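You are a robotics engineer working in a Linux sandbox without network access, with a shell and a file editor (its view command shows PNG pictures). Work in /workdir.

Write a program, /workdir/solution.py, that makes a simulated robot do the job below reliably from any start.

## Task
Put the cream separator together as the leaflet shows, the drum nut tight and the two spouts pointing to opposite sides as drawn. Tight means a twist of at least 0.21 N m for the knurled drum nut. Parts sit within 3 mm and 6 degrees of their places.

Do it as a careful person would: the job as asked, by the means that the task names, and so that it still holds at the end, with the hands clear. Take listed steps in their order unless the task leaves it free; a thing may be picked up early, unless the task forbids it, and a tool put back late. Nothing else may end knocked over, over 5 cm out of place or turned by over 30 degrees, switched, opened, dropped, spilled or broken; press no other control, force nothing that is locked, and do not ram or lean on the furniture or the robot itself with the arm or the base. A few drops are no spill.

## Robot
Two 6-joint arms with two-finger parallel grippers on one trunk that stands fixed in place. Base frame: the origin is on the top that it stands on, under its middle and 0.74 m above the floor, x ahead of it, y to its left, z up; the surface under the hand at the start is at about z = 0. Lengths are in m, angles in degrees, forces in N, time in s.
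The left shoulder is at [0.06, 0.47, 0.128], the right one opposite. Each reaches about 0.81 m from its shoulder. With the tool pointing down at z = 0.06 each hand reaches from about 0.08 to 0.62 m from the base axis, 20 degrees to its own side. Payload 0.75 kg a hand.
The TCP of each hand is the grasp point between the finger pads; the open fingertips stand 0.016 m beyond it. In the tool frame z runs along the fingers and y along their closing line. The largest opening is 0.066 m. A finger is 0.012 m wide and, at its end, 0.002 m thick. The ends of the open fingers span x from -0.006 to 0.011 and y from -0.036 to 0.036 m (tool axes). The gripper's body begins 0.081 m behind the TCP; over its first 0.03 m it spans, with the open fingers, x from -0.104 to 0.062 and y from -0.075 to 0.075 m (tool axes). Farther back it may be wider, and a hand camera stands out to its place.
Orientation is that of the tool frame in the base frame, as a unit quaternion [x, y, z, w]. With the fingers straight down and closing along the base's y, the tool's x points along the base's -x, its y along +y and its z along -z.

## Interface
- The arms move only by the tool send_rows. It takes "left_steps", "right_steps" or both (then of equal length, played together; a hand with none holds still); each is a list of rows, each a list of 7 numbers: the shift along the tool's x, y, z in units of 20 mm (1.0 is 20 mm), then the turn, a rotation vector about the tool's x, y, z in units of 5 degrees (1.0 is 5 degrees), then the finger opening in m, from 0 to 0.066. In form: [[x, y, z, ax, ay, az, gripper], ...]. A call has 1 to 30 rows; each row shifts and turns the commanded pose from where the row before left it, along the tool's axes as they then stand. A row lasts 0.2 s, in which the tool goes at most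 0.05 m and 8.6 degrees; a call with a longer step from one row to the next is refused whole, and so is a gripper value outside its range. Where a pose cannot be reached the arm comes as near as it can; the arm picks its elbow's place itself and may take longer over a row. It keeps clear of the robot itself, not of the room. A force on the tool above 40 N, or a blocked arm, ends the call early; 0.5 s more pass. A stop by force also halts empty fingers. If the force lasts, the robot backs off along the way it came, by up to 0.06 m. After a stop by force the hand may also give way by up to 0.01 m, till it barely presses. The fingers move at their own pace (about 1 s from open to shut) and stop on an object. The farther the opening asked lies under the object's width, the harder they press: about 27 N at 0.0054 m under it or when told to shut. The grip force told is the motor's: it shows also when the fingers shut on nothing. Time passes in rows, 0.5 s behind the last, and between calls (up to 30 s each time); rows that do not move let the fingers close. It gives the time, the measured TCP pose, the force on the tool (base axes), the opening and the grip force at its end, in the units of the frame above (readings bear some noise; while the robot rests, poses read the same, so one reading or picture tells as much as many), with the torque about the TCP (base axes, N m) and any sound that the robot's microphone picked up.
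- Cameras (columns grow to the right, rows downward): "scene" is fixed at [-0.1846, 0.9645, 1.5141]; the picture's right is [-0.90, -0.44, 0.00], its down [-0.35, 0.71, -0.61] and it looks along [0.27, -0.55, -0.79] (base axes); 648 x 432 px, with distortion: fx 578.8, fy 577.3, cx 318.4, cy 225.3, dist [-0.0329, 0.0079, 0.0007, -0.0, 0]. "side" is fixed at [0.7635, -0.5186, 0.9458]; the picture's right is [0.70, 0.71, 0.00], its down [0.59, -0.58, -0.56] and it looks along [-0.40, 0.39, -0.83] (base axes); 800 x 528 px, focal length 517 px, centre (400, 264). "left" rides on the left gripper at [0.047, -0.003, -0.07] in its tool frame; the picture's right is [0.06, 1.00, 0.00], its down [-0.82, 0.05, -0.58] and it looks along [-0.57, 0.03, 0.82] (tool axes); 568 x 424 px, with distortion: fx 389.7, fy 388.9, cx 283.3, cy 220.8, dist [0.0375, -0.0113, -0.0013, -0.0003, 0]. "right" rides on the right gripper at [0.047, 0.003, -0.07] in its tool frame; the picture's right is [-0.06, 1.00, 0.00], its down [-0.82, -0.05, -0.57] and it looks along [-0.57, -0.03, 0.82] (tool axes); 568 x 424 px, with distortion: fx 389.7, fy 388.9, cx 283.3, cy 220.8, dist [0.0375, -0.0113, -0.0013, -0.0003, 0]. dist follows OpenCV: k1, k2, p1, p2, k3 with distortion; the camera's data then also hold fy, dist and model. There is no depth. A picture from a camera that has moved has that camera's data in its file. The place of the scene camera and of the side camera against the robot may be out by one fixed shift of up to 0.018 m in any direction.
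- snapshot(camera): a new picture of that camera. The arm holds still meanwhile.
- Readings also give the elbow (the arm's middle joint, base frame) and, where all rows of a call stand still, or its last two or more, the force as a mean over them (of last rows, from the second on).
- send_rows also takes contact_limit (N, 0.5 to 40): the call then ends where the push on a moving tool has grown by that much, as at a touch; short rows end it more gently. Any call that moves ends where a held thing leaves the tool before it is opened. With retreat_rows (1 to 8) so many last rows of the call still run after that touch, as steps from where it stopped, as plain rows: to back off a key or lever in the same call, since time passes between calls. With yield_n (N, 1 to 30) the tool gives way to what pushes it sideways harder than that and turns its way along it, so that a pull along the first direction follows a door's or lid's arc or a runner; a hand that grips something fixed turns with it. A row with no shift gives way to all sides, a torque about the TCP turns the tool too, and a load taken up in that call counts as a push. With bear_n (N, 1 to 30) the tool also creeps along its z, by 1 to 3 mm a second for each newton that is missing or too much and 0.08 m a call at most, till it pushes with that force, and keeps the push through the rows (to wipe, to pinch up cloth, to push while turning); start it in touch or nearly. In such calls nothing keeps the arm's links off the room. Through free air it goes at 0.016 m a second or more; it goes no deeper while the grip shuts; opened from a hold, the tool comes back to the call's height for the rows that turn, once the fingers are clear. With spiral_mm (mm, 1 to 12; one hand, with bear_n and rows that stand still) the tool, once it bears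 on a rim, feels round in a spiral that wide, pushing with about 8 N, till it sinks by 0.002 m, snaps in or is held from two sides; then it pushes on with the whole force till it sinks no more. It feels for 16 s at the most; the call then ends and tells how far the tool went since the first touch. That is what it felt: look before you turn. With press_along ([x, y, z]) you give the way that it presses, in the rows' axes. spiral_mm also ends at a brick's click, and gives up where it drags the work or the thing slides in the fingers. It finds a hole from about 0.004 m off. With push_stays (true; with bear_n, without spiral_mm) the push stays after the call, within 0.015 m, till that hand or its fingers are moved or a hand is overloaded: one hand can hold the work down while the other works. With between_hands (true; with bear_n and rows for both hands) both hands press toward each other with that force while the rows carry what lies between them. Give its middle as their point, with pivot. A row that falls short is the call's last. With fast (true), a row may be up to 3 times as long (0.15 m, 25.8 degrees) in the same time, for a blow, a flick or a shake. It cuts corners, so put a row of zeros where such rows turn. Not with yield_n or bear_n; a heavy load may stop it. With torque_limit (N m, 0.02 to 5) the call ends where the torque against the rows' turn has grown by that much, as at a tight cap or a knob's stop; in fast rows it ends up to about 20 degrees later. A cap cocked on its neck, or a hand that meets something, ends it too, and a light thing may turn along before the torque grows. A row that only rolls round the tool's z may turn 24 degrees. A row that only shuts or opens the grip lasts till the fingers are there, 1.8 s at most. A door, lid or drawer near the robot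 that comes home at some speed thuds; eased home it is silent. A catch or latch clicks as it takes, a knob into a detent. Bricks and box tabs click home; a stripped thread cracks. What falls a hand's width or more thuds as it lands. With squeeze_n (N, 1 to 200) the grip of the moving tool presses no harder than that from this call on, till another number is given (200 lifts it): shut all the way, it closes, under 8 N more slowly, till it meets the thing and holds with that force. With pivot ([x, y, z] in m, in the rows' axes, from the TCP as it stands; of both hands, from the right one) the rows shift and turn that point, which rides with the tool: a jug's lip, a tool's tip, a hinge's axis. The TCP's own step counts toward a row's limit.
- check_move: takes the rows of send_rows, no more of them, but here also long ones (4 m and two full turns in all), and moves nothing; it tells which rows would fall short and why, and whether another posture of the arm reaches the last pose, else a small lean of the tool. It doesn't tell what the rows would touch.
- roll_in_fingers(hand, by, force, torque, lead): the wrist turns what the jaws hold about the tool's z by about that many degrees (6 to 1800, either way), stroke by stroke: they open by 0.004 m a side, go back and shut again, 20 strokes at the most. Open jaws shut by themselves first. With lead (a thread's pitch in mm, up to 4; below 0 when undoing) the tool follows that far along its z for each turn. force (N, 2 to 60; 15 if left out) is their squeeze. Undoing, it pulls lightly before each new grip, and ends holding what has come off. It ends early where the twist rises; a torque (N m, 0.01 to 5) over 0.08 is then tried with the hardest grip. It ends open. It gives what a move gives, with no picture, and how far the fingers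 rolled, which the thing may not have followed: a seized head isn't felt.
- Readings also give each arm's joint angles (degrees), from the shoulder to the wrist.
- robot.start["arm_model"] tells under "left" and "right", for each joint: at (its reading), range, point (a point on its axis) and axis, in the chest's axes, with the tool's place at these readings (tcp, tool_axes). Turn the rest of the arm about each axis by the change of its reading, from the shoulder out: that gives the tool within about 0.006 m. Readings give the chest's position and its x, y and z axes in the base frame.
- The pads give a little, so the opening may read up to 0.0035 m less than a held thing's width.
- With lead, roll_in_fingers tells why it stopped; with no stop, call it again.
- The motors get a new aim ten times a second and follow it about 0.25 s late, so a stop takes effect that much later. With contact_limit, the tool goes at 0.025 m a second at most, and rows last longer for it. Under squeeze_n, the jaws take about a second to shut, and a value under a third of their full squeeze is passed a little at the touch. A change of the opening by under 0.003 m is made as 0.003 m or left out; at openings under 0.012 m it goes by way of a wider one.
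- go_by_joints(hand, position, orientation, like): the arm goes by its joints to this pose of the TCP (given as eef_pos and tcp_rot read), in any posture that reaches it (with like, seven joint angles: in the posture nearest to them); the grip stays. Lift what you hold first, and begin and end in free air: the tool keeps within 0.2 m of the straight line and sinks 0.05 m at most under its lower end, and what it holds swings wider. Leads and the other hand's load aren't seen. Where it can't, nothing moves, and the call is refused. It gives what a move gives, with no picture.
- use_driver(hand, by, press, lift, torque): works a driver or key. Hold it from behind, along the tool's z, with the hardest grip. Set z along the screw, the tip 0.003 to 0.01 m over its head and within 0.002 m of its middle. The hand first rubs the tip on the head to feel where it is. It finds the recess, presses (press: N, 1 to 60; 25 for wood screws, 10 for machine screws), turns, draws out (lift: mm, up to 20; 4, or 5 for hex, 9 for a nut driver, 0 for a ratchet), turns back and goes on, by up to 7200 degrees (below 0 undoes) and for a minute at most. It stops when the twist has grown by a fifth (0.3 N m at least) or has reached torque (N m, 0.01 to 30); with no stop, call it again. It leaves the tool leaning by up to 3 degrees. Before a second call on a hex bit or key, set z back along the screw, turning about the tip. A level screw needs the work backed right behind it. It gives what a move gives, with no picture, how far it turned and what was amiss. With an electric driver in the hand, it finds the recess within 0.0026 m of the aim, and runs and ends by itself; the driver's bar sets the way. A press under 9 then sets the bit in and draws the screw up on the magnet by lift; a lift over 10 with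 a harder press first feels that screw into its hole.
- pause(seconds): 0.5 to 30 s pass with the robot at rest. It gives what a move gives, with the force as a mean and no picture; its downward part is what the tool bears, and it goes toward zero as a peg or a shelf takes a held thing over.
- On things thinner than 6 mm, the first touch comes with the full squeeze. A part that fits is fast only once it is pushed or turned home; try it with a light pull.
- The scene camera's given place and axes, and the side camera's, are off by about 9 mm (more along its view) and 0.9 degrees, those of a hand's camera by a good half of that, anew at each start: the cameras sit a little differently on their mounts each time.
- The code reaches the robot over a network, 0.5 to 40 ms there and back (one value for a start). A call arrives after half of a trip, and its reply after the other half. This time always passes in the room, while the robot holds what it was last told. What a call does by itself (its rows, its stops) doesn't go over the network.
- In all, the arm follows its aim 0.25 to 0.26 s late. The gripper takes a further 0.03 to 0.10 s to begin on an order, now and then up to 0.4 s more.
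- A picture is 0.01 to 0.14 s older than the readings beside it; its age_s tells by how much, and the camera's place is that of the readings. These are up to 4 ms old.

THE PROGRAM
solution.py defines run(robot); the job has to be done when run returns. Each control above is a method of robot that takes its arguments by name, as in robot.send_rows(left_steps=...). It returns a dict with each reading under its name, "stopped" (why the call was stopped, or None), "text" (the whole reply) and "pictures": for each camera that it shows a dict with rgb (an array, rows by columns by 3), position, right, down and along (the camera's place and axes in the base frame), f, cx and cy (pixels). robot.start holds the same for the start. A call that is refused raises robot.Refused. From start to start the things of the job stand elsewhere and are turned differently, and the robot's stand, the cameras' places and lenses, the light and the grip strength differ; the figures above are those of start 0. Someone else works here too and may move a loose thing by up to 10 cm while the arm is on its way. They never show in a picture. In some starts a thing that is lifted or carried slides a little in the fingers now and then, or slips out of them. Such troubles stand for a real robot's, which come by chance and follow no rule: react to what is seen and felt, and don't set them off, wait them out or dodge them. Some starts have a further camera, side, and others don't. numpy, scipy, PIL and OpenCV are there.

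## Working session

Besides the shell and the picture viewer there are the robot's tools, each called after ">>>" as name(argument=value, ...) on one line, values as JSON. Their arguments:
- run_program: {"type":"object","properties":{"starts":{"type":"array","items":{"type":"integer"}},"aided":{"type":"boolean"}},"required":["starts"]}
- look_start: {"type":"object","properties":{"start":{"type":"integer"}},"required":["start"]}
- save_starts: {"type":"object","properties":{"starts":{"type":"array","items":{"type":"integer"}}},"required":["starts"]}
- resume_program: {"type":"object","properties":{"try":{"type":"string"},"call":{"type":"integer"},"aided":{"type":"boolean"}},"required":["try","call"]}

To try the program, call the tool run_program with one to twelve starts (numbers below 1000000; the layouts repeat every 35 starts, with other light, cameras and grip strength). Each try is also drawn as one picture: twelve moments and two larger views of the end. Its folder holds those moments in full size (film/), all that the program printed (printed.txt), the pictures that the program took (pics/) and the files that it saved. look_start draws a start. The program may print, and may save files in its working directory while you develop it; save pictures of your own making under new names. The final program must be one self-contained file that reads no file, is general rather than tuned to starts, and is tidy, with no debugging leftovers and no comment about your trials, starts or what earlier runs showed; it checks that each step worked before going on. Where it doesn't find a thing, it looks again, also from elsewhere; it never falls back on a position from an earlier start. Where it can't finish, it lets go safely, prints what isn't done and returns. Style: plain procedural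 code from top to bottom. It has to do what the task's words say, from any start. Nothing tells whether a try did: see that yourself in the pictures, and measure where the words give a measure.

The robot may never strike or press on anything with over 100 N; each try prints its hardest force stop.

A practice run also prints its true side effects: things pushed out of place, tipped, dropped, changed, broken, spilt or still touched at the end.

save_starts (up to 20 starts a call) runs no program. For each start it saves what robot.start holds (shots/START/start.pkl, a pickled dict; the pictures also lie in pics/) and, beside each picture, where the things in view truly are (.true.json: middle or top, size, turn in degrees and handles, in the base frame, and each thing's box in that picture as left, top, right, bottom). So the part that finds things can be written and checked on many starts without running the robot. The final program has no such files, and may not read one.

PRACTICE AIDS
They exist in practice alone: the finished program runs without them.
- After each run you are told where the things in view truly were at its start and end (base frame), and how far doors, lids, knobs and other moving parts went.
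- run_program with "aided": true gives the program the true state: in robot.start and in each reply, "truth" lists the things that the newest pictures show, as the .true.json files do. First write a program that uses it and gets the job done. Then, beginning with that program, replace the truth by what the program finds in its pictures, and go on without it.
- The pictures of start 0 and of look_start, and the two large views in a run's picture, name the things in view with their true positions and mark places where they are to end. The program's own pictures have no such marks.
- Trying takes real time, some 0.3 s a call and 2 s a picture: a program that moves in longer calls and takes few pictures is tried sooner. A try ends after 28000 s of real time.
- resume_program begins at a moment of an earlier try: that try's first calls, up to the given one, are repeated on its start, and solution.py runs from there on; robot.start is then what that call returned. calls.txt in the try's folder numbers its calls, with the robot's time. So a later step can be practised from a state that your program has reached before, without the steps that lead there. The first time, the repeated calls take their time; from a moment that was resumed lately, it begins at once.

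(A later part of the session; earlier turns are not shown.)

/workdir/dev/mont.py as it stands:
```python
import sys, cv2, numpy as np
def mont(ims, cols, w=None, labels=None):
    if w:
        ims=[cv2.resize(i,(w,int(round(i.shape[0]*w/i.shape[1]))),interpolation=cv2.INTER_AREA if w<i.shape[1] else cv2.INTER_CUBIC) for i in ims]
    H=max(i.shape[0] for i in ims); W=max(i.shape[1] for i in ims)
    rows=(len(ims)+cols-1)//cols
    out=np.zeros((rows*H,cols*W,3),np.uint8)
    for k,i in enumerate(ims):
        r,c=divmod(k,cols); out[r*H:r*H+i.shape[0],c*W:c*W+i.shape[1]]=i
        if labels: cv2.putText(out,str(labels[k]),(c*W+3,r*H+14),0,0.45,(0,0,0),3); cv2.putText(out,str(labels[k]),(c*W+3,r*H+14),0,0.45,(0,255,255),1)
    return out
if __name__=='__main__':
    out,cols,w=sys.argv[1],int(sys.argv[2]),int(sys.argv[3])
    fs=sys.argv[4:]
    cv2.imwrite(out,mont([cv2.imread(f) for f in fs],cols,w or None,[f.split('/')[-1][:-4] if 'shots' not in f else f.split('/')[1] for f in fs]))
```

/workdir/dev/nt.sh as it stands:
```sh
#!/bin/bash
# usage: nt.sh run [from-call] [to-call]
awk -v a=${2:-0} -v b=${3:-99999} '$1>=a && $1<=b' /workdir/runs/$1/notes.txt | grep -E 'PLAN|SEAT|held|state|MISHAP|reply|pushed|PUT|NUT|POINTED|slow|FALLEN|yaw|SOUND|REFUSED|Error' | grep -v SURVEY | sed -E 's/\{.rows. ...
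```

View /workdir/dev/v/a.png

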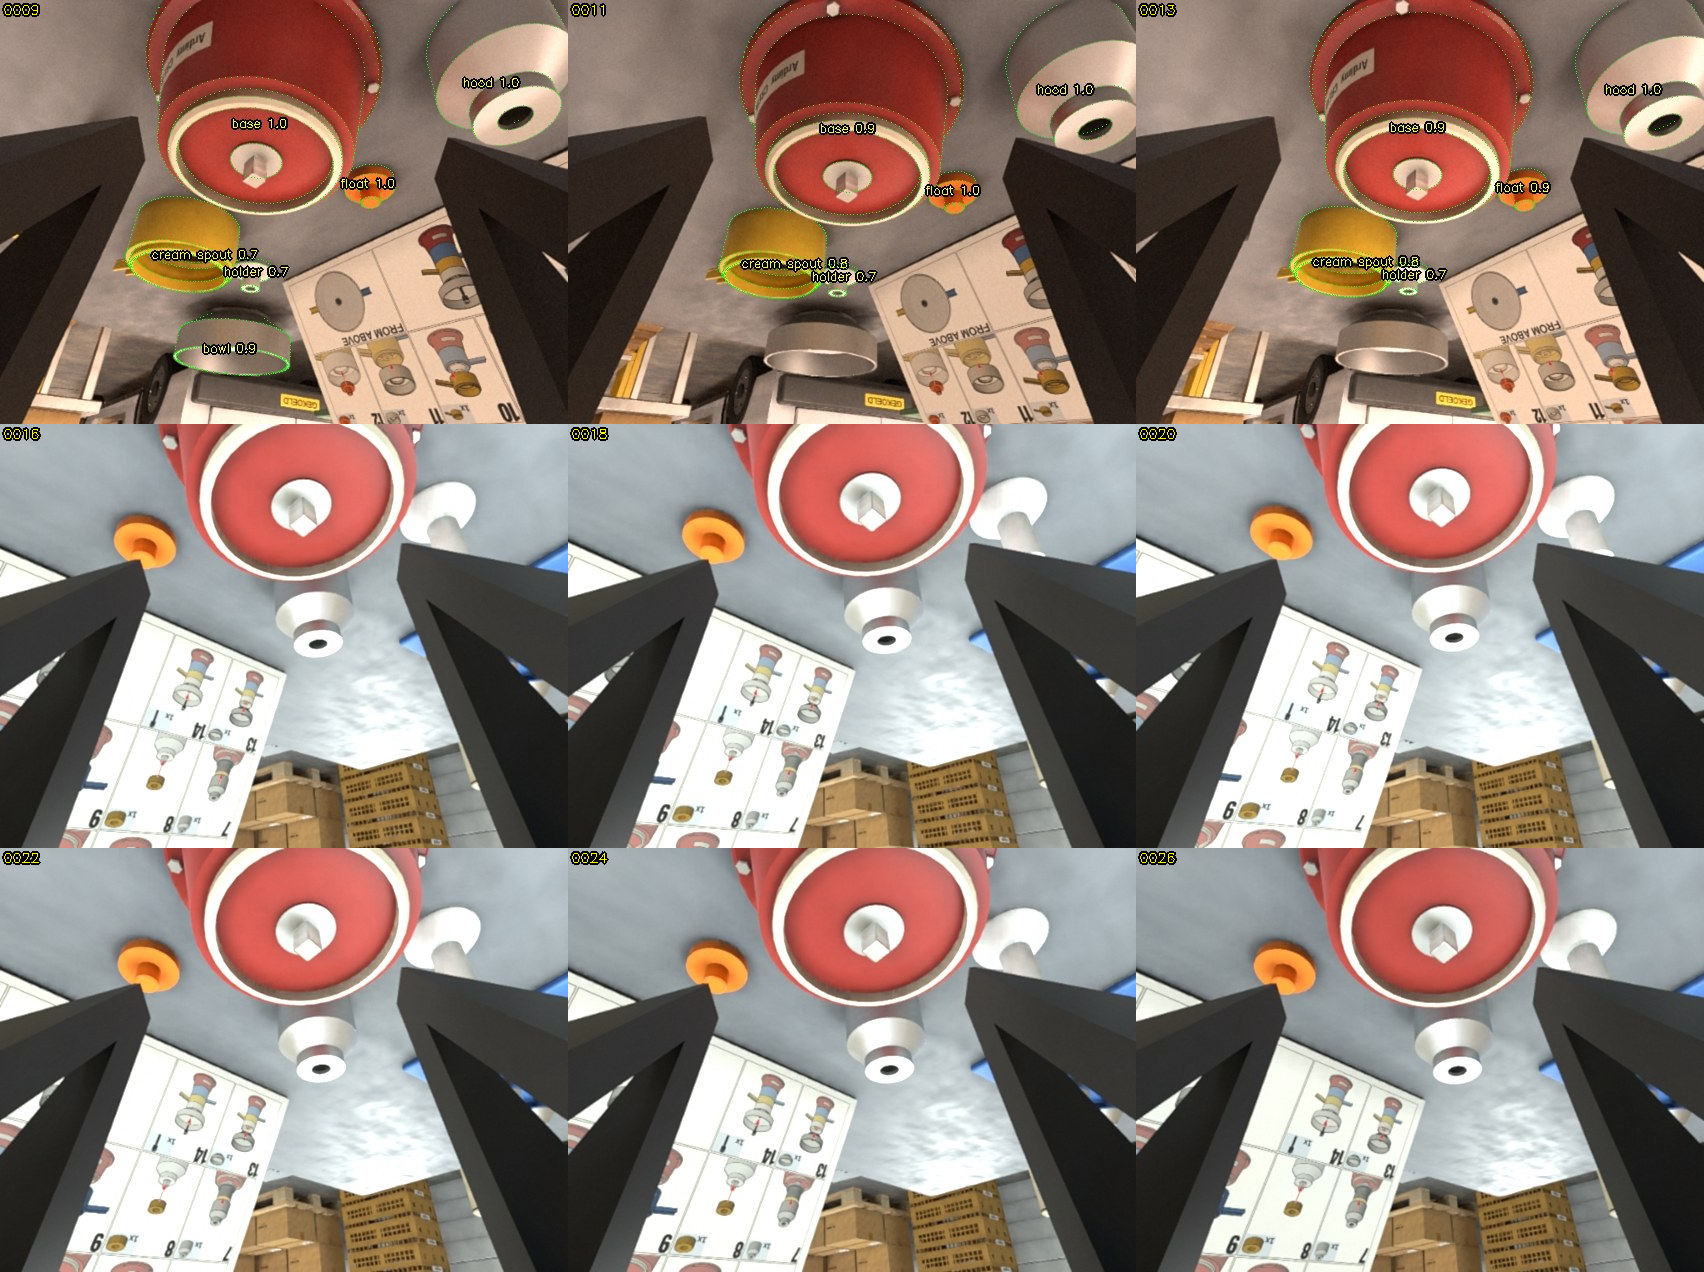

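```bash
cd /workdir; ls runs/022_start31/ov | tail -14; python dev/mont.py dev/v/b.png 3 568 $(ls runs/022_start31/ov/*.jpg | awk -F/ '$4>="0540.jpg"' | head -9); awk '$1>=540 && $1<=558' runs/022_start31/notes.txt | cut -c1-220
```

```text
0536.jpg
0540.jpg
0542.jpg
0544.jpg
0549.jpg
0551.jpg
0553.jpg
0561.jpg
0563.jpg
0566.jpg
0569.jpg
0572.jpg
0575.jpg
0577.jpg
540 972   view 540 right play [ 0.05 -0.03  0.   -0.04  0.08 -0.07] base:0.87[-0.5  0.2  0.5] bottom:0.59[-0.2 -0.1  0.9] hood:0.68[-1.3 -0.4 -0. ] nut:0.85[-0.5 -0.  -0.4] missed []
542 978   view 542 right play [ 0.    0.01  0.   -0.02 -0.01  0.  ] skim spout:0.95 missed []
542 978   yaw skim spout True -151.16 -> -151.02
544 981   view 544 right play [-0.02 -0.01 -0.   -0.06 -0.03 -0.02] skim spout:0.93 missed []
545 983   settle 0 first [ 0.28  0.26 -0.19] end [ 0.28  0.26 -0.19] [ 0.1   0.1  -0.06]
546 984   fingers (0, 200) width 6.7 force 32.7
547 986 CHECKPOINT hold14 cpu 78 06:42:24 MB 315
549 993   view 549 right play [0. 0. 0. 0. 0. 0.]  missed []
549 993   held right q 0.88 share 0.16 change [ 10.92   6.12 -28.39] [-4.9  24.57  4.25] fit-hold [-2.43 -0.13  1.3 ] lean [24.29 -4.21] w 6.1
551 998   view 551 right play [0. 0. 0. 0. 0. 0.]  missed []
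551 998   held right q 0.84 share 0.15 change [  8.49   0.51 -19.18] [-1.21 22.59  0.19] fit-hold [17.78  0.7   0.22] lean [22.12  0.26] w 6.0
553 1002   view 553 right play [0. 0. 0. 0. 0. 0.]  missed []
553 1002   held right q 0.94 share 0.12 change [ 0.52  0.41 -1.35] [-1.08 -0.1   0.53] fit-hold [5.29 0.46 2.3 ] lean [ 0.09 -0.63] w 6.0
557 1015   reply send_rows stopped in row 12 (right hand): the force on the tool passed its limit at 40 N (the readings are from after the stop); the commanded pose is now the measured one
557 1015 MISHAP stopped in row 12 (right hand): the force on the tool passed its limit at 40 N (the readings are from after the stop)
557 1015 CHECKPOINT mishap cpu 85 06:55:00 MB 315
```

View /workdir/dev/v/b.png

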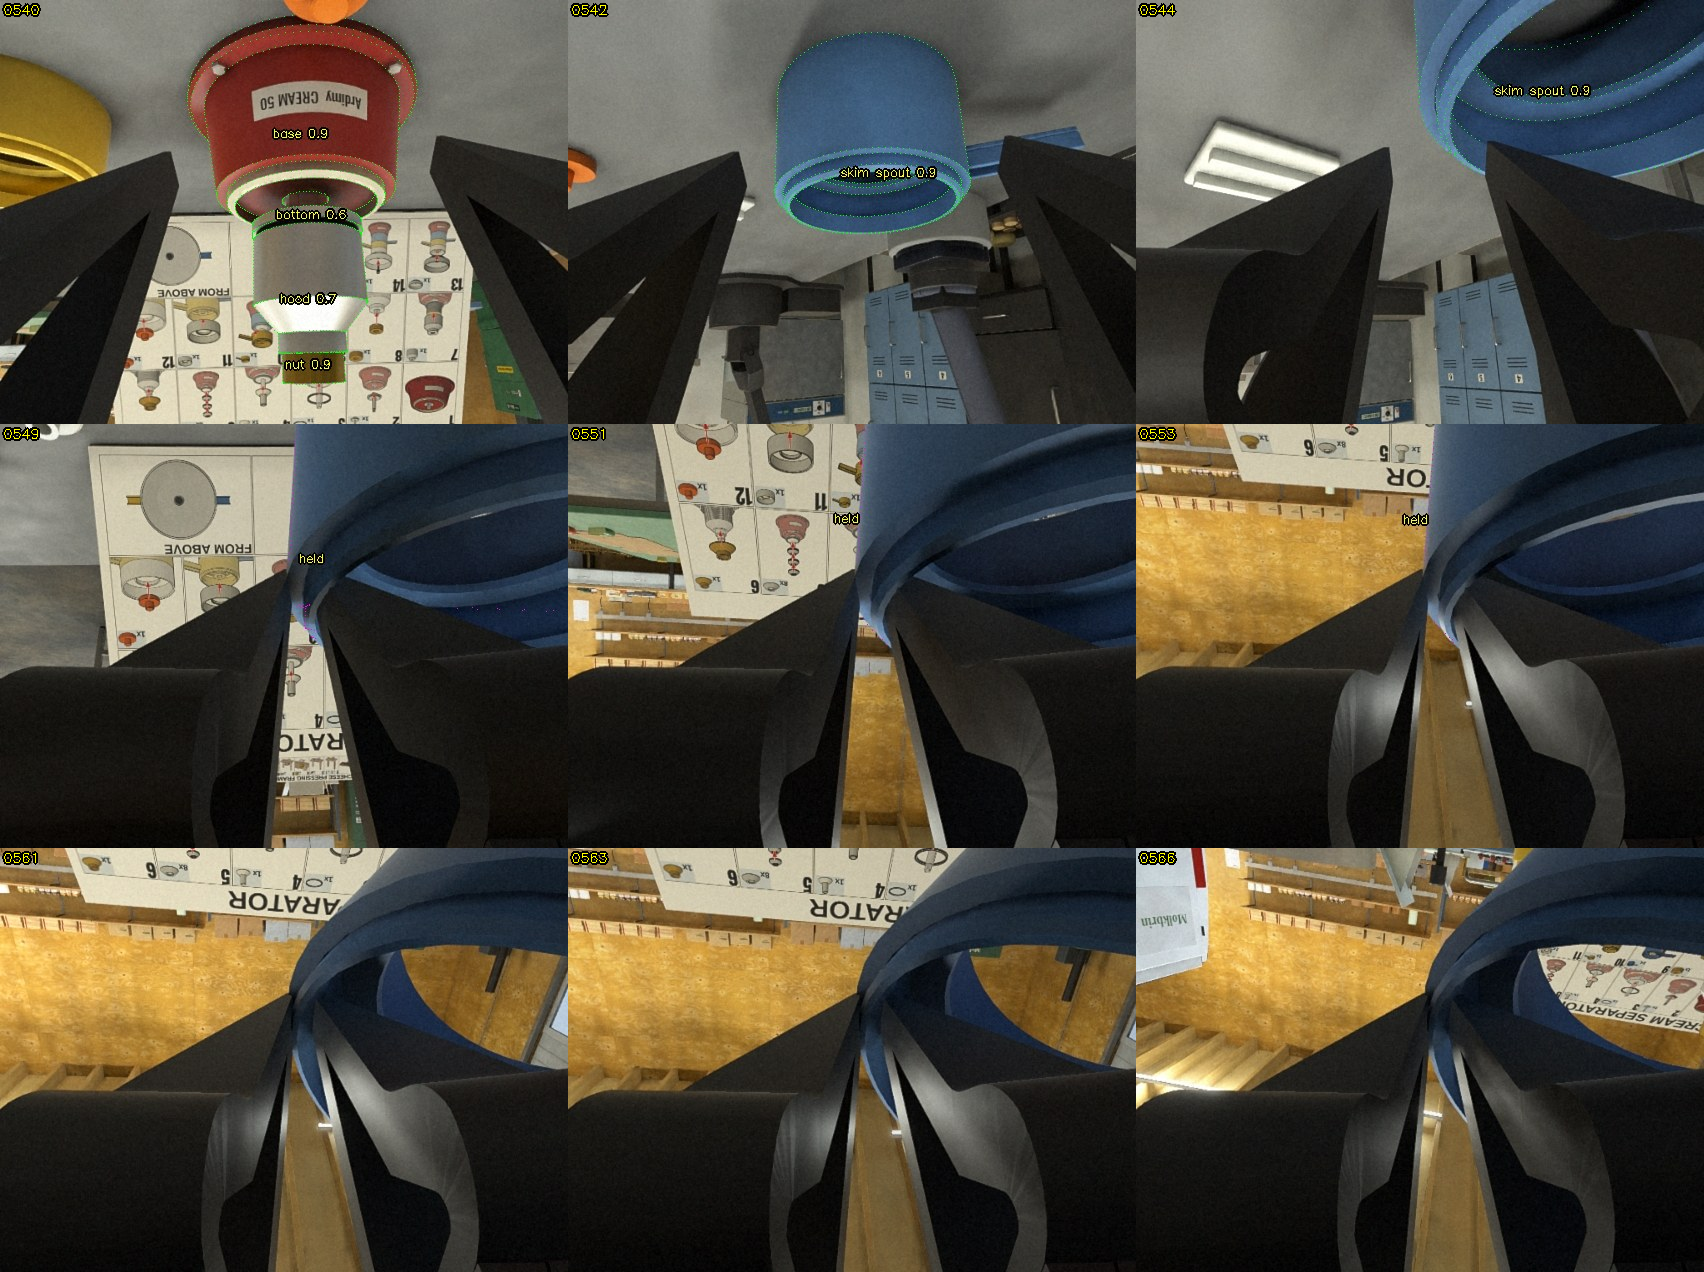

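```bash
cd /workdir; W=200 dev/nt.sh 022_start38 175 270; ls runs/022_start38/ov | tr '\n' ' ' | tail -c 400
```

```text
179 332 held left q 0.8 share 0.8 change [-1.3 0.1 -1.1] [-0.5 6.8 0.2] fit-hold [0.0 0.0 0.] lean [3.6 -5.7] w 50.1
181 334 held left q 0.8 share 0.8 change [-0.1 -0.0 0.0] [0.0 -0.0 0.] fit-hold [0.0 -0.0 -0.0] lean [0.1 0.3] w 50.1
188 349 state lower 7.1 [-0.0 -0.4 30.0] yaw -36.5 lean [-0.1 0.1] F [0.9, -1.6, 4.3]
189 351 state press 'bear_n': 2} [0.2 -0.4 29.6] yaw -36.5 lean [-0.1 0.1] F [0.4, -0.7, 3.2]
190 355 reply send_rows stopped in row 2 (left hand): the held thing left the tool; the commanded pose is now the measured one
190 355 state press 'bear_n': 5, 'spiral_mm': 3} [-0.1 -1.1 18.5] yaw -36.4 lean [-0.1 0.3] F [-2.7, 2.0, -1.2]
191 356 state lower 5.5 [-1.3 -1.5 19.1] yaw -36.4 lean [-0.0 0.1] F [-5.7, 6.1, -3.1]
192 358 state press 'bear_n': 2} [-0.1 -5.1 18.0] yaw -36.3 lean [-0.4 1.1] F [-1.0, 0.4, 4.7]
193 375 state press 'bear_n': 5, 'spiral_mm': 3} [-1.0 -3.4 15.5] yaw -32.7 lean [-1.4 0.9] F [7.0, -6.8, 10.1]
193 375 MISHAP the disc does not go in
198 381 SEAT disc False 102.0 [-0.5 0.7 102.] lean [0. 0.] mate [-0.5 0.7]
200 385 SEAT disc 0.4 102.0 [5.3 8.8 123.1] lean [-17.7 -11.0] mate [-0.5 0.7]
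200 385 MISHAP the disc does not sit in its place
200 385 PLAN disc loose [413. 40. 123.] lean 21 ('left', '', 'tilt', 21, 'place', -42, 'cost', 5.8)
202 392 MISHAP the disc is not where it was
204 396 FALLEN? disc 204 3 [581. 110. 25.] [-0.8 -0.0 -0.6] q0.71
208 417 FALLEN? disc 208 0
210 437 FALLEN? disc 210 3 [268. 82. 31.] [-0.5 -0.8 0.1] q0.64
212 457 PLAN disc standing [306. 311. 21.] lean 0 ('left', '', 'tilt', 14, 'place', -52, 'cost', 2.5)
223 476 held left q 0.8 share 0.9 change [-0.5 0.0 -0.6] [0.1 2.7 -0.0] fit-hold [-0.0 0.0 0.1] lean [1.4 -1.5] w 50.1
225 478 held left q 0.8 share 0.9 change [0.2 0.0 -0.0] [-0.0 0.0 0.0] fit-hold [-0.0 0.1 0.0] lean [0.5 -0.0] w 50.1
232 493 state lower 8.0 [1.0 -2.1 32.0] yaw 8.4 lean [-0.4 0.8] F [3.7, -5.3, 14.3]
233 495 state press 'bear_n': 2} [-1.0 0.6 32.4] yaw 8.2 lean [0.1 0.0] F [-4.0, 4.4, 1.1]
234 502 reply send_rows stopped in row 2 (left hand): the held thing left the tool; the commanded pose is now the measured one
234 502 state press 'bear_n': 5, 'spiral_mm': 3} [8.5 9.7 32.0] yaw 8.2 lean [-0.1 0.0] F [1.4, -1.6, 6.6]
234 502 MISHAP the disc does not go in
239 508 SEAT disc False 102.0 [-0.5 0.7 102.] lean [0. 0.] mate [-0.5 0.7]
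241 512 SEAT disc 0.8 102.0 [11.2 7.3 117.2] lean [-17.1 -4.8] mate [-0.5 0.7]
241 512 MISHAP the disc does not sit in its place
243 517 FALLEN? disc 243 11 [222. 110. 15.] [0.0 -0.0 -1.] q0.80
245 541 FALLEN disc [221.4 110.8 15.9] lean [2.9 -2.1] axis [0.0 -0.0 -1.] low 0.08
245 541 PLAN disc loose [221. 111. 16.] lean 176 None
245 541 PLAN disc loose [221. 111. 16.] lean 176 None
245 541 PLAN disc loose [419. 39. 117.] lean 18 ('left', '', 'tilt', 14, 'place', -52, 'cost', 5.2)
254 558 held left q 0.8 share 0.9 change [0.3 -0.0 -0.5] [3.3 -0.7 -0.8] fit-hold [-0.1 0.1 0.2] lean [2.3 3.0] w 50.1
256 559 held left q 0.8 share 0.9 change [0.2 -0.1 0.0] [0.1 -0.0 -0.0] fit-hold [-0.1 0.0 0.0] lean [0.2 0.2] w 50.1
262 572 state lower 6.4 [-0.9 -0.3 30.5] yaw -66.7 lean [-0.0 0.4] F [6.3, -11.3, 2.8]
263 574 state press 'bear_n': 2} [-0.0 -1.6 30.0] yaw -66.7 lean [-0.3 0.9] F [4.3, -9.1, 5.5]
264 580 reply send_rows stopped in row 2 (left hand): the held thing left the tool; the commanded pose is now the measured one
264 580 state press 'bear_n': 5, 'spiral_mm': 3} [3.8 -1.8 25.8] yaw -66.9 lean [-2.1 1.6] F [0.6, 1.6, 3.4]
265 581 state lower 6.3 [4.3 -2.8 29.0] yaw -66.8 lean [-0.7 0.5] F [-5.6, 7.4, 11.5]
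266 582 state press 'bear_n': 2} [3.9 -2.2 29.2] yaw -67.0 lean [-0.2 -0.] F [-4.0, 8.5, 5.7]
267 599 state press 'bear_n': 5, 'spiral_mm': 3} [5.3 -2.6 32.9] yaw -67.4 lean [-0.6 -0.4] F [5.1, -1.2, 15.1]
267 599 MISHAP the disc does not go in
267 599 MISHAP the disc does not go in
jpg 0051.jpg 0062.jpg 0066.jpg 0068.jpg 0070.jpg 0078.jpg 0089.jpg 0091.jpg 0093.jpg 0100.jpg 0117.jpg 0119.jpg 0121.jpg 0127.jpg 0129.jpg 0143.jpg 0145.jpg 0147.jpg 0155.jpg 0169.jpg 0171.jpg 0173.jpg 0179.jpg 0181.jpg 0198.jpg 0200.jpg 0202.jpg 0204.jpg 0206.jpg 0208.jpg 0210.jpg 0212.jpg 0214.jpg 0216.jpg 0223.jpg 0225.jpg 0239.jpg 0241.jpg 0243.jpg 0245.jpg 0247.jpg 0249.jpg 0254.jpg 0256.jpg 
```

```bash
cd /workdir; W=200 dev/nt.sh 022_start37 585 640; echo; W=200 dev/nt.sh 022_start39 570 605
```

```text
588 1066 SEAT chamber 0.8 171 [1.6 0.3 170.9] lean [0.1 0.1] mate [1.7 0.2]
588 1066 PLAN float standing [372. 150. 0.] lean 0 ('left', '', 'tilt', 21, 'place', -52, 'cost', 3.5)
598 1085 slow way 17 1.95
600 1091 held left q 0.6 share 0.6 change [-0.8 -0.1 -1.1] [-0.0 -0.4 0.0] fit-hold [-0.1 0.1 0.4] lean [-0.4 0.5] w 15.0
603 1098 state lower 8.0 [0.0 1.0 2.9] yaw -36.9 lean [0.0 -0.0] F [8.3, -12.3, 4.9]
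604 1100 state lower 4.4 [0.1 0.8 -0.3] yaw -36.9 lean [-0.0 0.0] F [4.1, -6.9, 1.2]
608 1104 SEAT float 0.8 183 [2.3 0.9 182.5] lean [-0.1 0.0] mate [2.1 0.1]
608 1104 PLAN bowl standing [532. -437. 0.] lean 0 ('right', '', 'tilt', 35, 'place', 25, 'cost', 4.2)
618 1125 slow way 22 3.8
620 1134 held right q 0.9 share 0.1 change [15.3 0.9 -15.7] [-5.3 12.4 -3.9] fit-hold [-0.6 -0.3 -0.0] lean [11.7 4.6] w 1.0
622 1137 held right q 1.0 share 0.2 change [5.3 3.5 -38.4] [-16.2 13.2 -2.6] fit-hold [20.3 2.1 -12.5] lean [15.9 -1.8] w 1.0
624 1141 held right q 0.7 share 0.1 change [-4.2 -2.4 26.9] [9.3 -11.5 -1.7] fit-hold [2.5 -0.0 0.8] lean [-12.7 5.0] w 1.0
631 1157 state lower 10.6 [1.5 -0.2 10.9] yaw 10.1 lean [-1.1 -0.9] F [4.8, 3.4, 19.3]
632 1158 state press 'bear_n': 2} [-1.0 0.2 10.3] yaw 9.9 lean [0.1 -0.6] F [-1.4, -7.6, 5.1]
632 1158 MISHAP the bowl does not go in
636 1162 held right q 0.9 share 0.1 change [12.9 -5.6 -11.6] [-6.9 0.8 -8.3] fit-hold [10.6 -1.4 -4.4] lean [1.0 2.5] w 1.4

580 1037 held right q 0.7 share 0.1 change [30.1 0.9 -29.7] [2.9 26.5 4.] fit-hold [-0.5 -0.7 1.5] lean [4.9 25.1] w 2.2
582 1040 held right q 0.7 share 0.1 change [0.4 0.7 1.6] [-0.9 0.9 0.3] fit-hold [-0.4 -0.3 -1.4] lean [1.5 1.1] w 2.2
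586 1049 state lower 7.3 [0.0 2.0 6.3] yaw 78.9 lean [-0.0 -0.3] F [0.0, -0.3, 6.3]
587 1051 state press 'bear_n': 2} [0.1 2.0 6.0] yaw 78.9 lean [-0.0 -0.2] F [0.7, -0.1, 5.0]
587 1051 MISHAP the bowl does not go in
591 1055 held right q 0.6 share 0.2 change [-0.1 0.2 -0.8] [-1.0 -0. -0.4] fit-hold [-0.4 0.0 0.7] lean [0.7 0.2] w 2.2
593 1060 held left q 0.7 share 1.0 change [-10.0 -0.7 23.4] [-4.9 -19.0 -2.3] fit-hold [-5.0 6.6 1.2] lean [0.6 -18.5] w 2.2
600 1078 state lower 8.2 [0.1 0.6 4.8] yaw 79.0 lean [-0.2 -0.2] F [7.1, 8.3, 3.6]
601 1080 state press 'bear_n': 2} [0.2 0.8 4.2] yaw 79.0 lean [-0.5 -0.4] F [6.2, 7.8, 3.2]
602 1081 state lower 5.7 [-1.5 -2.1 -0.0] yaw 78.6 lean [0.0 0.1] F [4.9, 6.0, 2.4]
```

```bash
cd /workdir; R=runs/022_start37/ov; S=runs/022_start39/ov; ls $R | tail -8 | tr '\n' ' '; ls $S | tail -20 | tr '\n' ' '; python dev/mont.py dev/v/a.png 3 568 $R/0620.jpg $R/0622.jpg $R/0624.jpg $S/0580.jpg $S/0582.jpg $S/0593.jpg; for s in 27 29 31 32 33 34 37 39 40; do echo "== $s"; dev/nt.sh 022_start$s 490 | grep -E 'PLAN|held' | cut -c1-150 | grep -v 'PLAN.*None'; done 2>&1 | sed -E 's/PLAN ([a-z ]+) (standing|loose).*\(/PLAN \1 (/' | cut -c1-135 | awk '/PLAN/{n=$0; next} /held/{ if (n ~ /spout|bowl|chamber/) { if (n!=p) print n; p=n; print} } /==/{print}' | head -120
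```

```text
0608.jpg 0611.jpg 0613.jpg 0615.jpg 0620.jpg 0622.jpg 0624.jpg 0636.jpg 0542.jpg 0551.jpg 0553.jpg 0555.jpg 0562.jpg 0569.jpg 0571.jpg 0573.jpg 0580.jpg 0582.jpg 0591.jpg 0593.jpg 0607.jpg 0609.jpg 0611.jpg 0616.jpg 0624.jpg 0629.jpg 0632.jpg 0635.jpg == 27
== 29
502 909 PLAN skim spout ('right', '', 'tilt', 7, 'place', 118, 'cost', 14.5)
512 929 held right q 0.5 share 0.2 change [2.8 -1.7 -2.4] [2.1 1.0 1.4] fit-hold [-0.0 -0.4 0.6] lean [-2.3 0.1] w 6.2
514 932 held right q 0.5 share 0.2 change [0.2 0.0 -0.4] [0.1 0.0 0.1] fit-hold [-0.0 -0.3 0.5] lean [-0.3 -0.1] w 6.2
521 949 PLAN cream spout ('right', '', 'tilt', 14, 'place', 28, 'cost', 1.3)
532 969 held right q 0.6 share 0.1 change [-3.1 1.7 -1.7] [-2.1 -0.0 2.4] fit-hold [0.3 0.2 -0.2] lean [0.9 -2.1] w 5.5
534 972 held right q 0.5 share 0.1 change [-0.4 0.3 -0.0] [-0.2 -0.0 0.3] fit-hold [0.1 0.2 -0.2] lean [0.3 -0.3] w 5.5
543 990 PLAN chamber ('right', '', 'tilt', 14, 'place', 28, 'cost', 1.1)
552 1007 held right q 0.7 share 0.2 change [-3.1 0.5 -1.0] [-0.7 0.1 2.4] fit-hold [0.0 0.0 0.0] lean [0.5 -0.9] w 2.7
576 1051 PLAN bowl ('right', '', 'tilt', 21, 'place', 18, 'cost', 1.2)
586 1072 held right q 0.5 share 0.1 change [-0.7 -0. 0.6] [0.6 -0.2 0.2] fit-hold [-0.0 -0.0 0.1] lean [0.0 1.0] w 2.7
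== 31
537 963 PLAN skim spout ('right', '', 'tilt', 35, 'place', 5, 'cost', 27.2)
549 993 held right q 0.8 share 0.1 change [10.9 6.1 -28.3] [-4.9 24.5 4.2] fit-hold [-2.4 -0.1 1.3] lean [24.2 -4.2] w 6.1
551 998 held right q 0.8 share 0.1 change [8.4 0.5 -19.1] [-1.2 22.5 0.1] fit-hold [17.7 0.7 0.2] lean [22.1 0.2] w 6.0
553 1002 held right q 0.9 share 0.1 change [0.5 0.4 -1.3] [-1.0 -0.1 0.5] fit-hold [5.2 0.4 2.3] lean [0.0 -0.6] w 6.0
561 1020 held NOT SEEN right
563 1023 held NOT SEEN right
566 1030 held NOT SEEN right
569 1034 held NOT SEEN right
572 1039 held NOT SEEN right
575 1043 held right q 0.5 share 0.1 change [-12.6 9.9 -11.4] [-6.8 4.6 10.8] fit-hold [3.3 -0.4 1.6] lean [3.8 -11.5] w 4.6
577 1046 held NOT SEEN right
== 32
578 1068 PLAN skim spout ('right', '', 'tilt', 7, 'place', 89, 'cost', 15.6)
590 1091 held NOT SEEN right
592 1094 held right q 0.5 share 0.3 change [-3.4 -1.9 -1.7] [1.6 -0.3 -2.3] fit-hold [-0.0 0. 0.1] lean [-1.7 -0.5] w 6.6
594 1100 held left q 0.7 share 1.0 change [0.1 0.0 -0.2] [0.0 0.0 0.1] fit-hold [-0.5 0.4 0.4] lean [-1.6 -0.5] w 6.6
== 33
510 907 PLAN skim spout ('right', '', 'tilt', 21, 'place', 26, 'cost', 23.7)
517 920 reply send_rows stopped in row 5 (right hand): the held thing left the tool; the commanded pose is now the measured one
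517 920 MISHAP stopped in row 5 (right hand): the held thing left the tool
526 933 PLAN skim spout ('right', '', 'tilt', 7, 'place', -14, 'cost', 20.8)
539 959 held right q 0.7 share 0.1 change [-0.5 1.0 -0.9] [-1.2 -0.2 0.2] fit-hold [0.0 -0.0 0.0] lean [-0.6 -1.1] w 5.3
546 975 PLAN cream spout ('right', '', 'tilt', 14, 'place', 26, 'cost', 1.3)
556 992 held right q 0.6 share 0.1 change [-7.4 4.7 -3.4] [-5.3 -1.2 5.7] fit-hold [0.0 -0. -0.0] lean [1.1 -6.7] w 5.5
558 994 held right q 0.6 share 0.1 change [0.3 -0.2 0.3] [-0.0 -0.1 -0.3] fit-hold [0.0 -0.0 -0.1] lean [-0.1 -0.0] w 5.5
567 1010 PLAN chamber ('right', '', 'tilt', 14, 'place', 86, 'cost', 1.1)
579 1033 held right q 0.7 share 0.2 change [1.1 0.7 -0.1] [-0.4 -0.2 1.0] fit-hold [-0.2 -0.2 0.3] lean [1. -0.3] w 2.1
612 1097 PLAN bowl ('right', '', 'tilt', 21, 'place', 16, 'cost', 1.8)
625 1126 held right q 0.8 share 0.1 change [-9.8 2.5 -1.1] [-1.2 -0.3 5.6] fit-hold [-0.0 -0.1 0.0] lean [0.2 -2.9] w 1.9
627 1130 held right q 0.7 share 0.1 change [-0.0 -0.1 0.0] [0.0 -0.1 -0.0] fit-hold [-0.0 -0.0 0.0] lean [0.0 0.3] w 1.9
== 34
508 924 PLAN cream spout ('right', '', 'tilt', 0, 'place', 128, 'cost', 1.7)
519 948 held right q 0.7 share 0.3 change [-6.2 -3.8 -5.3] [4.8 -2.7 -4.0] fit-hold [0.0 0.0 0.0] lean [-1.7 -4.9] w 5.3
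521 951 held right q 0.7 share 0.3 change [-0.2 0.0 -0.1] [-0.0 -0.0 -0.1] fit-hold [-0.0 0.0 0.0] lean [0.0 0.0] w 5.3
530 968 PLAN chamber ('right', '', 'tilt', 0, 'place', 48, 'cost', 0.6)
540 986 held right q 0.7 share 0.3 change [-2.8 0.3 -0.7] [-0.0 -0.0 2.2] fit-hold [0.0 0.0 0.1] lean [-0.3 -0.0] w 3.0
574 1050 PLAN bowl ('right', '', 'tilt', 7, 'place', 88, 'cost', 0.9)
586 1075 reply send_rows stopped in row 7 (right hand): the held thing left the tool; the commanded pose is now the measured one
586 1075 MISHAP stopped in row 7 (right hand): the held thing left the tool
593 1088 PLAN bowl ('right', '', 'tilt', 7, 'place', 88, 'cost', 0.4)
602 1105 held right q 0.8 share 0.3 change [0.2 1.3 1.5] [-1.3 0.4 -0.0] fit-hold [-0.2 -0.1 0.3] lean [1.2 0.4] w 1.3
== 37
522 938 PLAN skim spout ('left', '', 'tilt', 21, 'place', -12, 'cost', 15.9)
531 956 held left q 0.5 share 0.2 change [-1.4 -1.6 -1.7] [1.6 -0.4 -0.7] fit-hold [-0.2 0.2 0.4] lean [0.5 1.6] w 5.3
539 974 PLAN cream spout ('right', '', 'tilt', 28, 'place', 75, 'cost', 3.6)
551 996 held right q 0.5 share 0.3 change [0.3 -0.5 -2.4] [2.4 0.3 0.1] fit-hold [-0.2 -0.2 0.3] lean [-1.9 0.6] w 5.9
553 1001 held right q 0.5 share 0.3 change [0.0 0.0 -0.2] [0.2 0.0 -0.0] fit-hold [-0.1 -0.1 0.1] lean [-0.1 0.2] w 5.6
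565 1026 PLAN chamber ('right', '', 'tilt', 28, 'place', 25, 'cost', 3.4)
576 1046 held right q 0.8 share 0.4 change [-1.0 1.3 -2.1] [-2.4 -0.2 0.7] fit-hold [0.0 0.0 -0.0] lean [0.9 -1.9] w 2.4
578 1050 held right q 0.8 share 0.4 change [-0.4 0. -0.1] [-0. -0.0 0.2] fit-hold [0.0 -0.0 0.0] lean [-0.7 -0.0] w 2.4
608 1104 PLAN bowl ('right', '', 'tilt', 35, 'place', 25, 'cost', 4.2)
620 1134 held right q 0.9 share 0.1 change [15.3 0.9 -15.7] [-5.3 12.4 -3.9] fit-hold [-0.6 -0.3 -0.0] lean [11.7 4.6] w 1.0
622 1137 held right q 1.0 share 0.2 change [5.3 3.5 -38.4] [-16.2 13.2 -2.6] fit-hold [20.3 2.1 -12.5] lean [15.9 -1.8] w 1.0
624 1141 held right q 0.7 share 0.1 change [-4.2 -2.4 26.9] [9.3 -11.5 -1.7] fit-hold [2.5 -0.0 0.8] lean [-12.7 5.0] w 1.0
636 1162 held right q 0.9 share 0.1 change [12.9 -5.6 -11.6] [-6.9 0.8 -8.3] fit-hold [10.6 -1.4 -4.4] lean [1.0 2.5] w 1.4
== 39
498 886 held right q 0.5 share 0.1 change [-4.0 -1.7 -2.3] [2.2 -0.6 -2.5] fit-hold [-0.2 -0.0 0.4] lean [-1.9 -1.4] w 6.2
500 890 held right q 0.5 share 0.1 change [-0.2 -0.0 -0.3] [0.1 0.0 -0.1] fit-hold [-0.0 -0.0 0.2] lean [-0.2 -0.1] w 6.2
513 918 PLAN cream spout ('right', '', 'tilt', 14, 'place', 19, 'cost', 1.3)
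523 932 held right q 0.5 share 0.2 change [1.4 0.4 -0.0] [-0.7 0.7 -0.5] fit-hold [0.1 0.2 -0.4] lean [0.5 -0.3] w 6.7
532 949 PLAN chamber ('right', '', 'tilt', 14, 'place', 69, 'cost', 1.1)
542 967 held right q 0.7 share 0.3 change [1.3 1.2 0.3] [-0.8 0.1 1.1] fit-hold [-0.3 -0.1 0.3] lean [0.8 -0.5] w 2.9
569 1015 PLAN bowl ('right', '', 'tilt', 21, 'place', 79, 'cost', 1.2)
580 1037 held right q 0.7 share 0.1 change [30.1 0.9 -29.7] [2.9 26.5 4.] fit-hold [-0.5 -0.7 1.5] lean [4.9 25.1] w 2.2
582 1040 held right q 0.7 share 0.1 change [0.4 0.7 1.6] [-0.9 0.9 0.3] fit-hold [-0.4 -0.3 -1.4] lean [1.5 1.1] w 2.2
591 1055 held right q 0.6 share 0.2 change [-0.1 0.2 -0.8] [-1.0 -0. -0.4] fit-hold [-0.4 0.0 0.7] lean [0.7 0.2] w 2.2
593 1060 held left q 0.7 share 1.0 change [-10.0 -0.7 23.4] [-4.9 -19.0 -2.3] fit-hold [-5.0 6.6 1.2] lean [0.6 -18.5] w 2.2
== 40
521 928 PLAN skim spout ('right', '', 'tilt', 7, 'place', 109, 'cost', 14.6)
531 951 held right q 0.5 share 0.3 change [-2.7 -2.4 -2.0] [2.3 -0.5 -1.7] fit-hold [-0.0 0.0 0.0] lean [-2.2 -1.4] w 6.3
533 955 held right q 0.5 share 0.3 change [-0.2 -0.2 -0.1] [0.1 0.0 -0.2] fit-hold [0.0 0.1 -0.0] lean [0.0 -0.1] w 6.3
545 980 PLAN cream spout ('right', '', 'tilt', 14, 'place', 59, 'cost', 1.3)
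556 999 held right q 0.5 share 0.3 change [-1.6 -0.2 -0.6] [0.5 -0.0 -1.2] fit-hold [-0.0 0.0 0.0] lean [-0.7 0.5] w 5.3
563 1011 PLAN chamber ('right', '', 'tilt', 7, 'place', 99, 'cost', 1.0)
572 1029 held right q 0.7 share 0.4 change [-2.3 -0.0 -0.2] [-0.0 0.2 -1.8] fit-hold [0.0 0.0 -0.] lean [-0.4 -0.1] w 3.0
609 1098 PLAN bowl ('right', '', 'tilt', 21, 'place', 79, 'cost', 1.7)
624 1130 held right q 0.7 share 0.3 change [-10.6 -2.8 -2.0] [1.3 -0.6 -5.6] fit-hold [-0.1 -0.0 0.1] lean [-3.0 0.2] w 2.0
626 1134 held right q 0.7 share 0.3 change [0.2 0.1 -0.0] [0. -0.0 0.2] fit-hold [-0.1 -0.0 0.1] lean [0.5 -0.1] w 2.0
```

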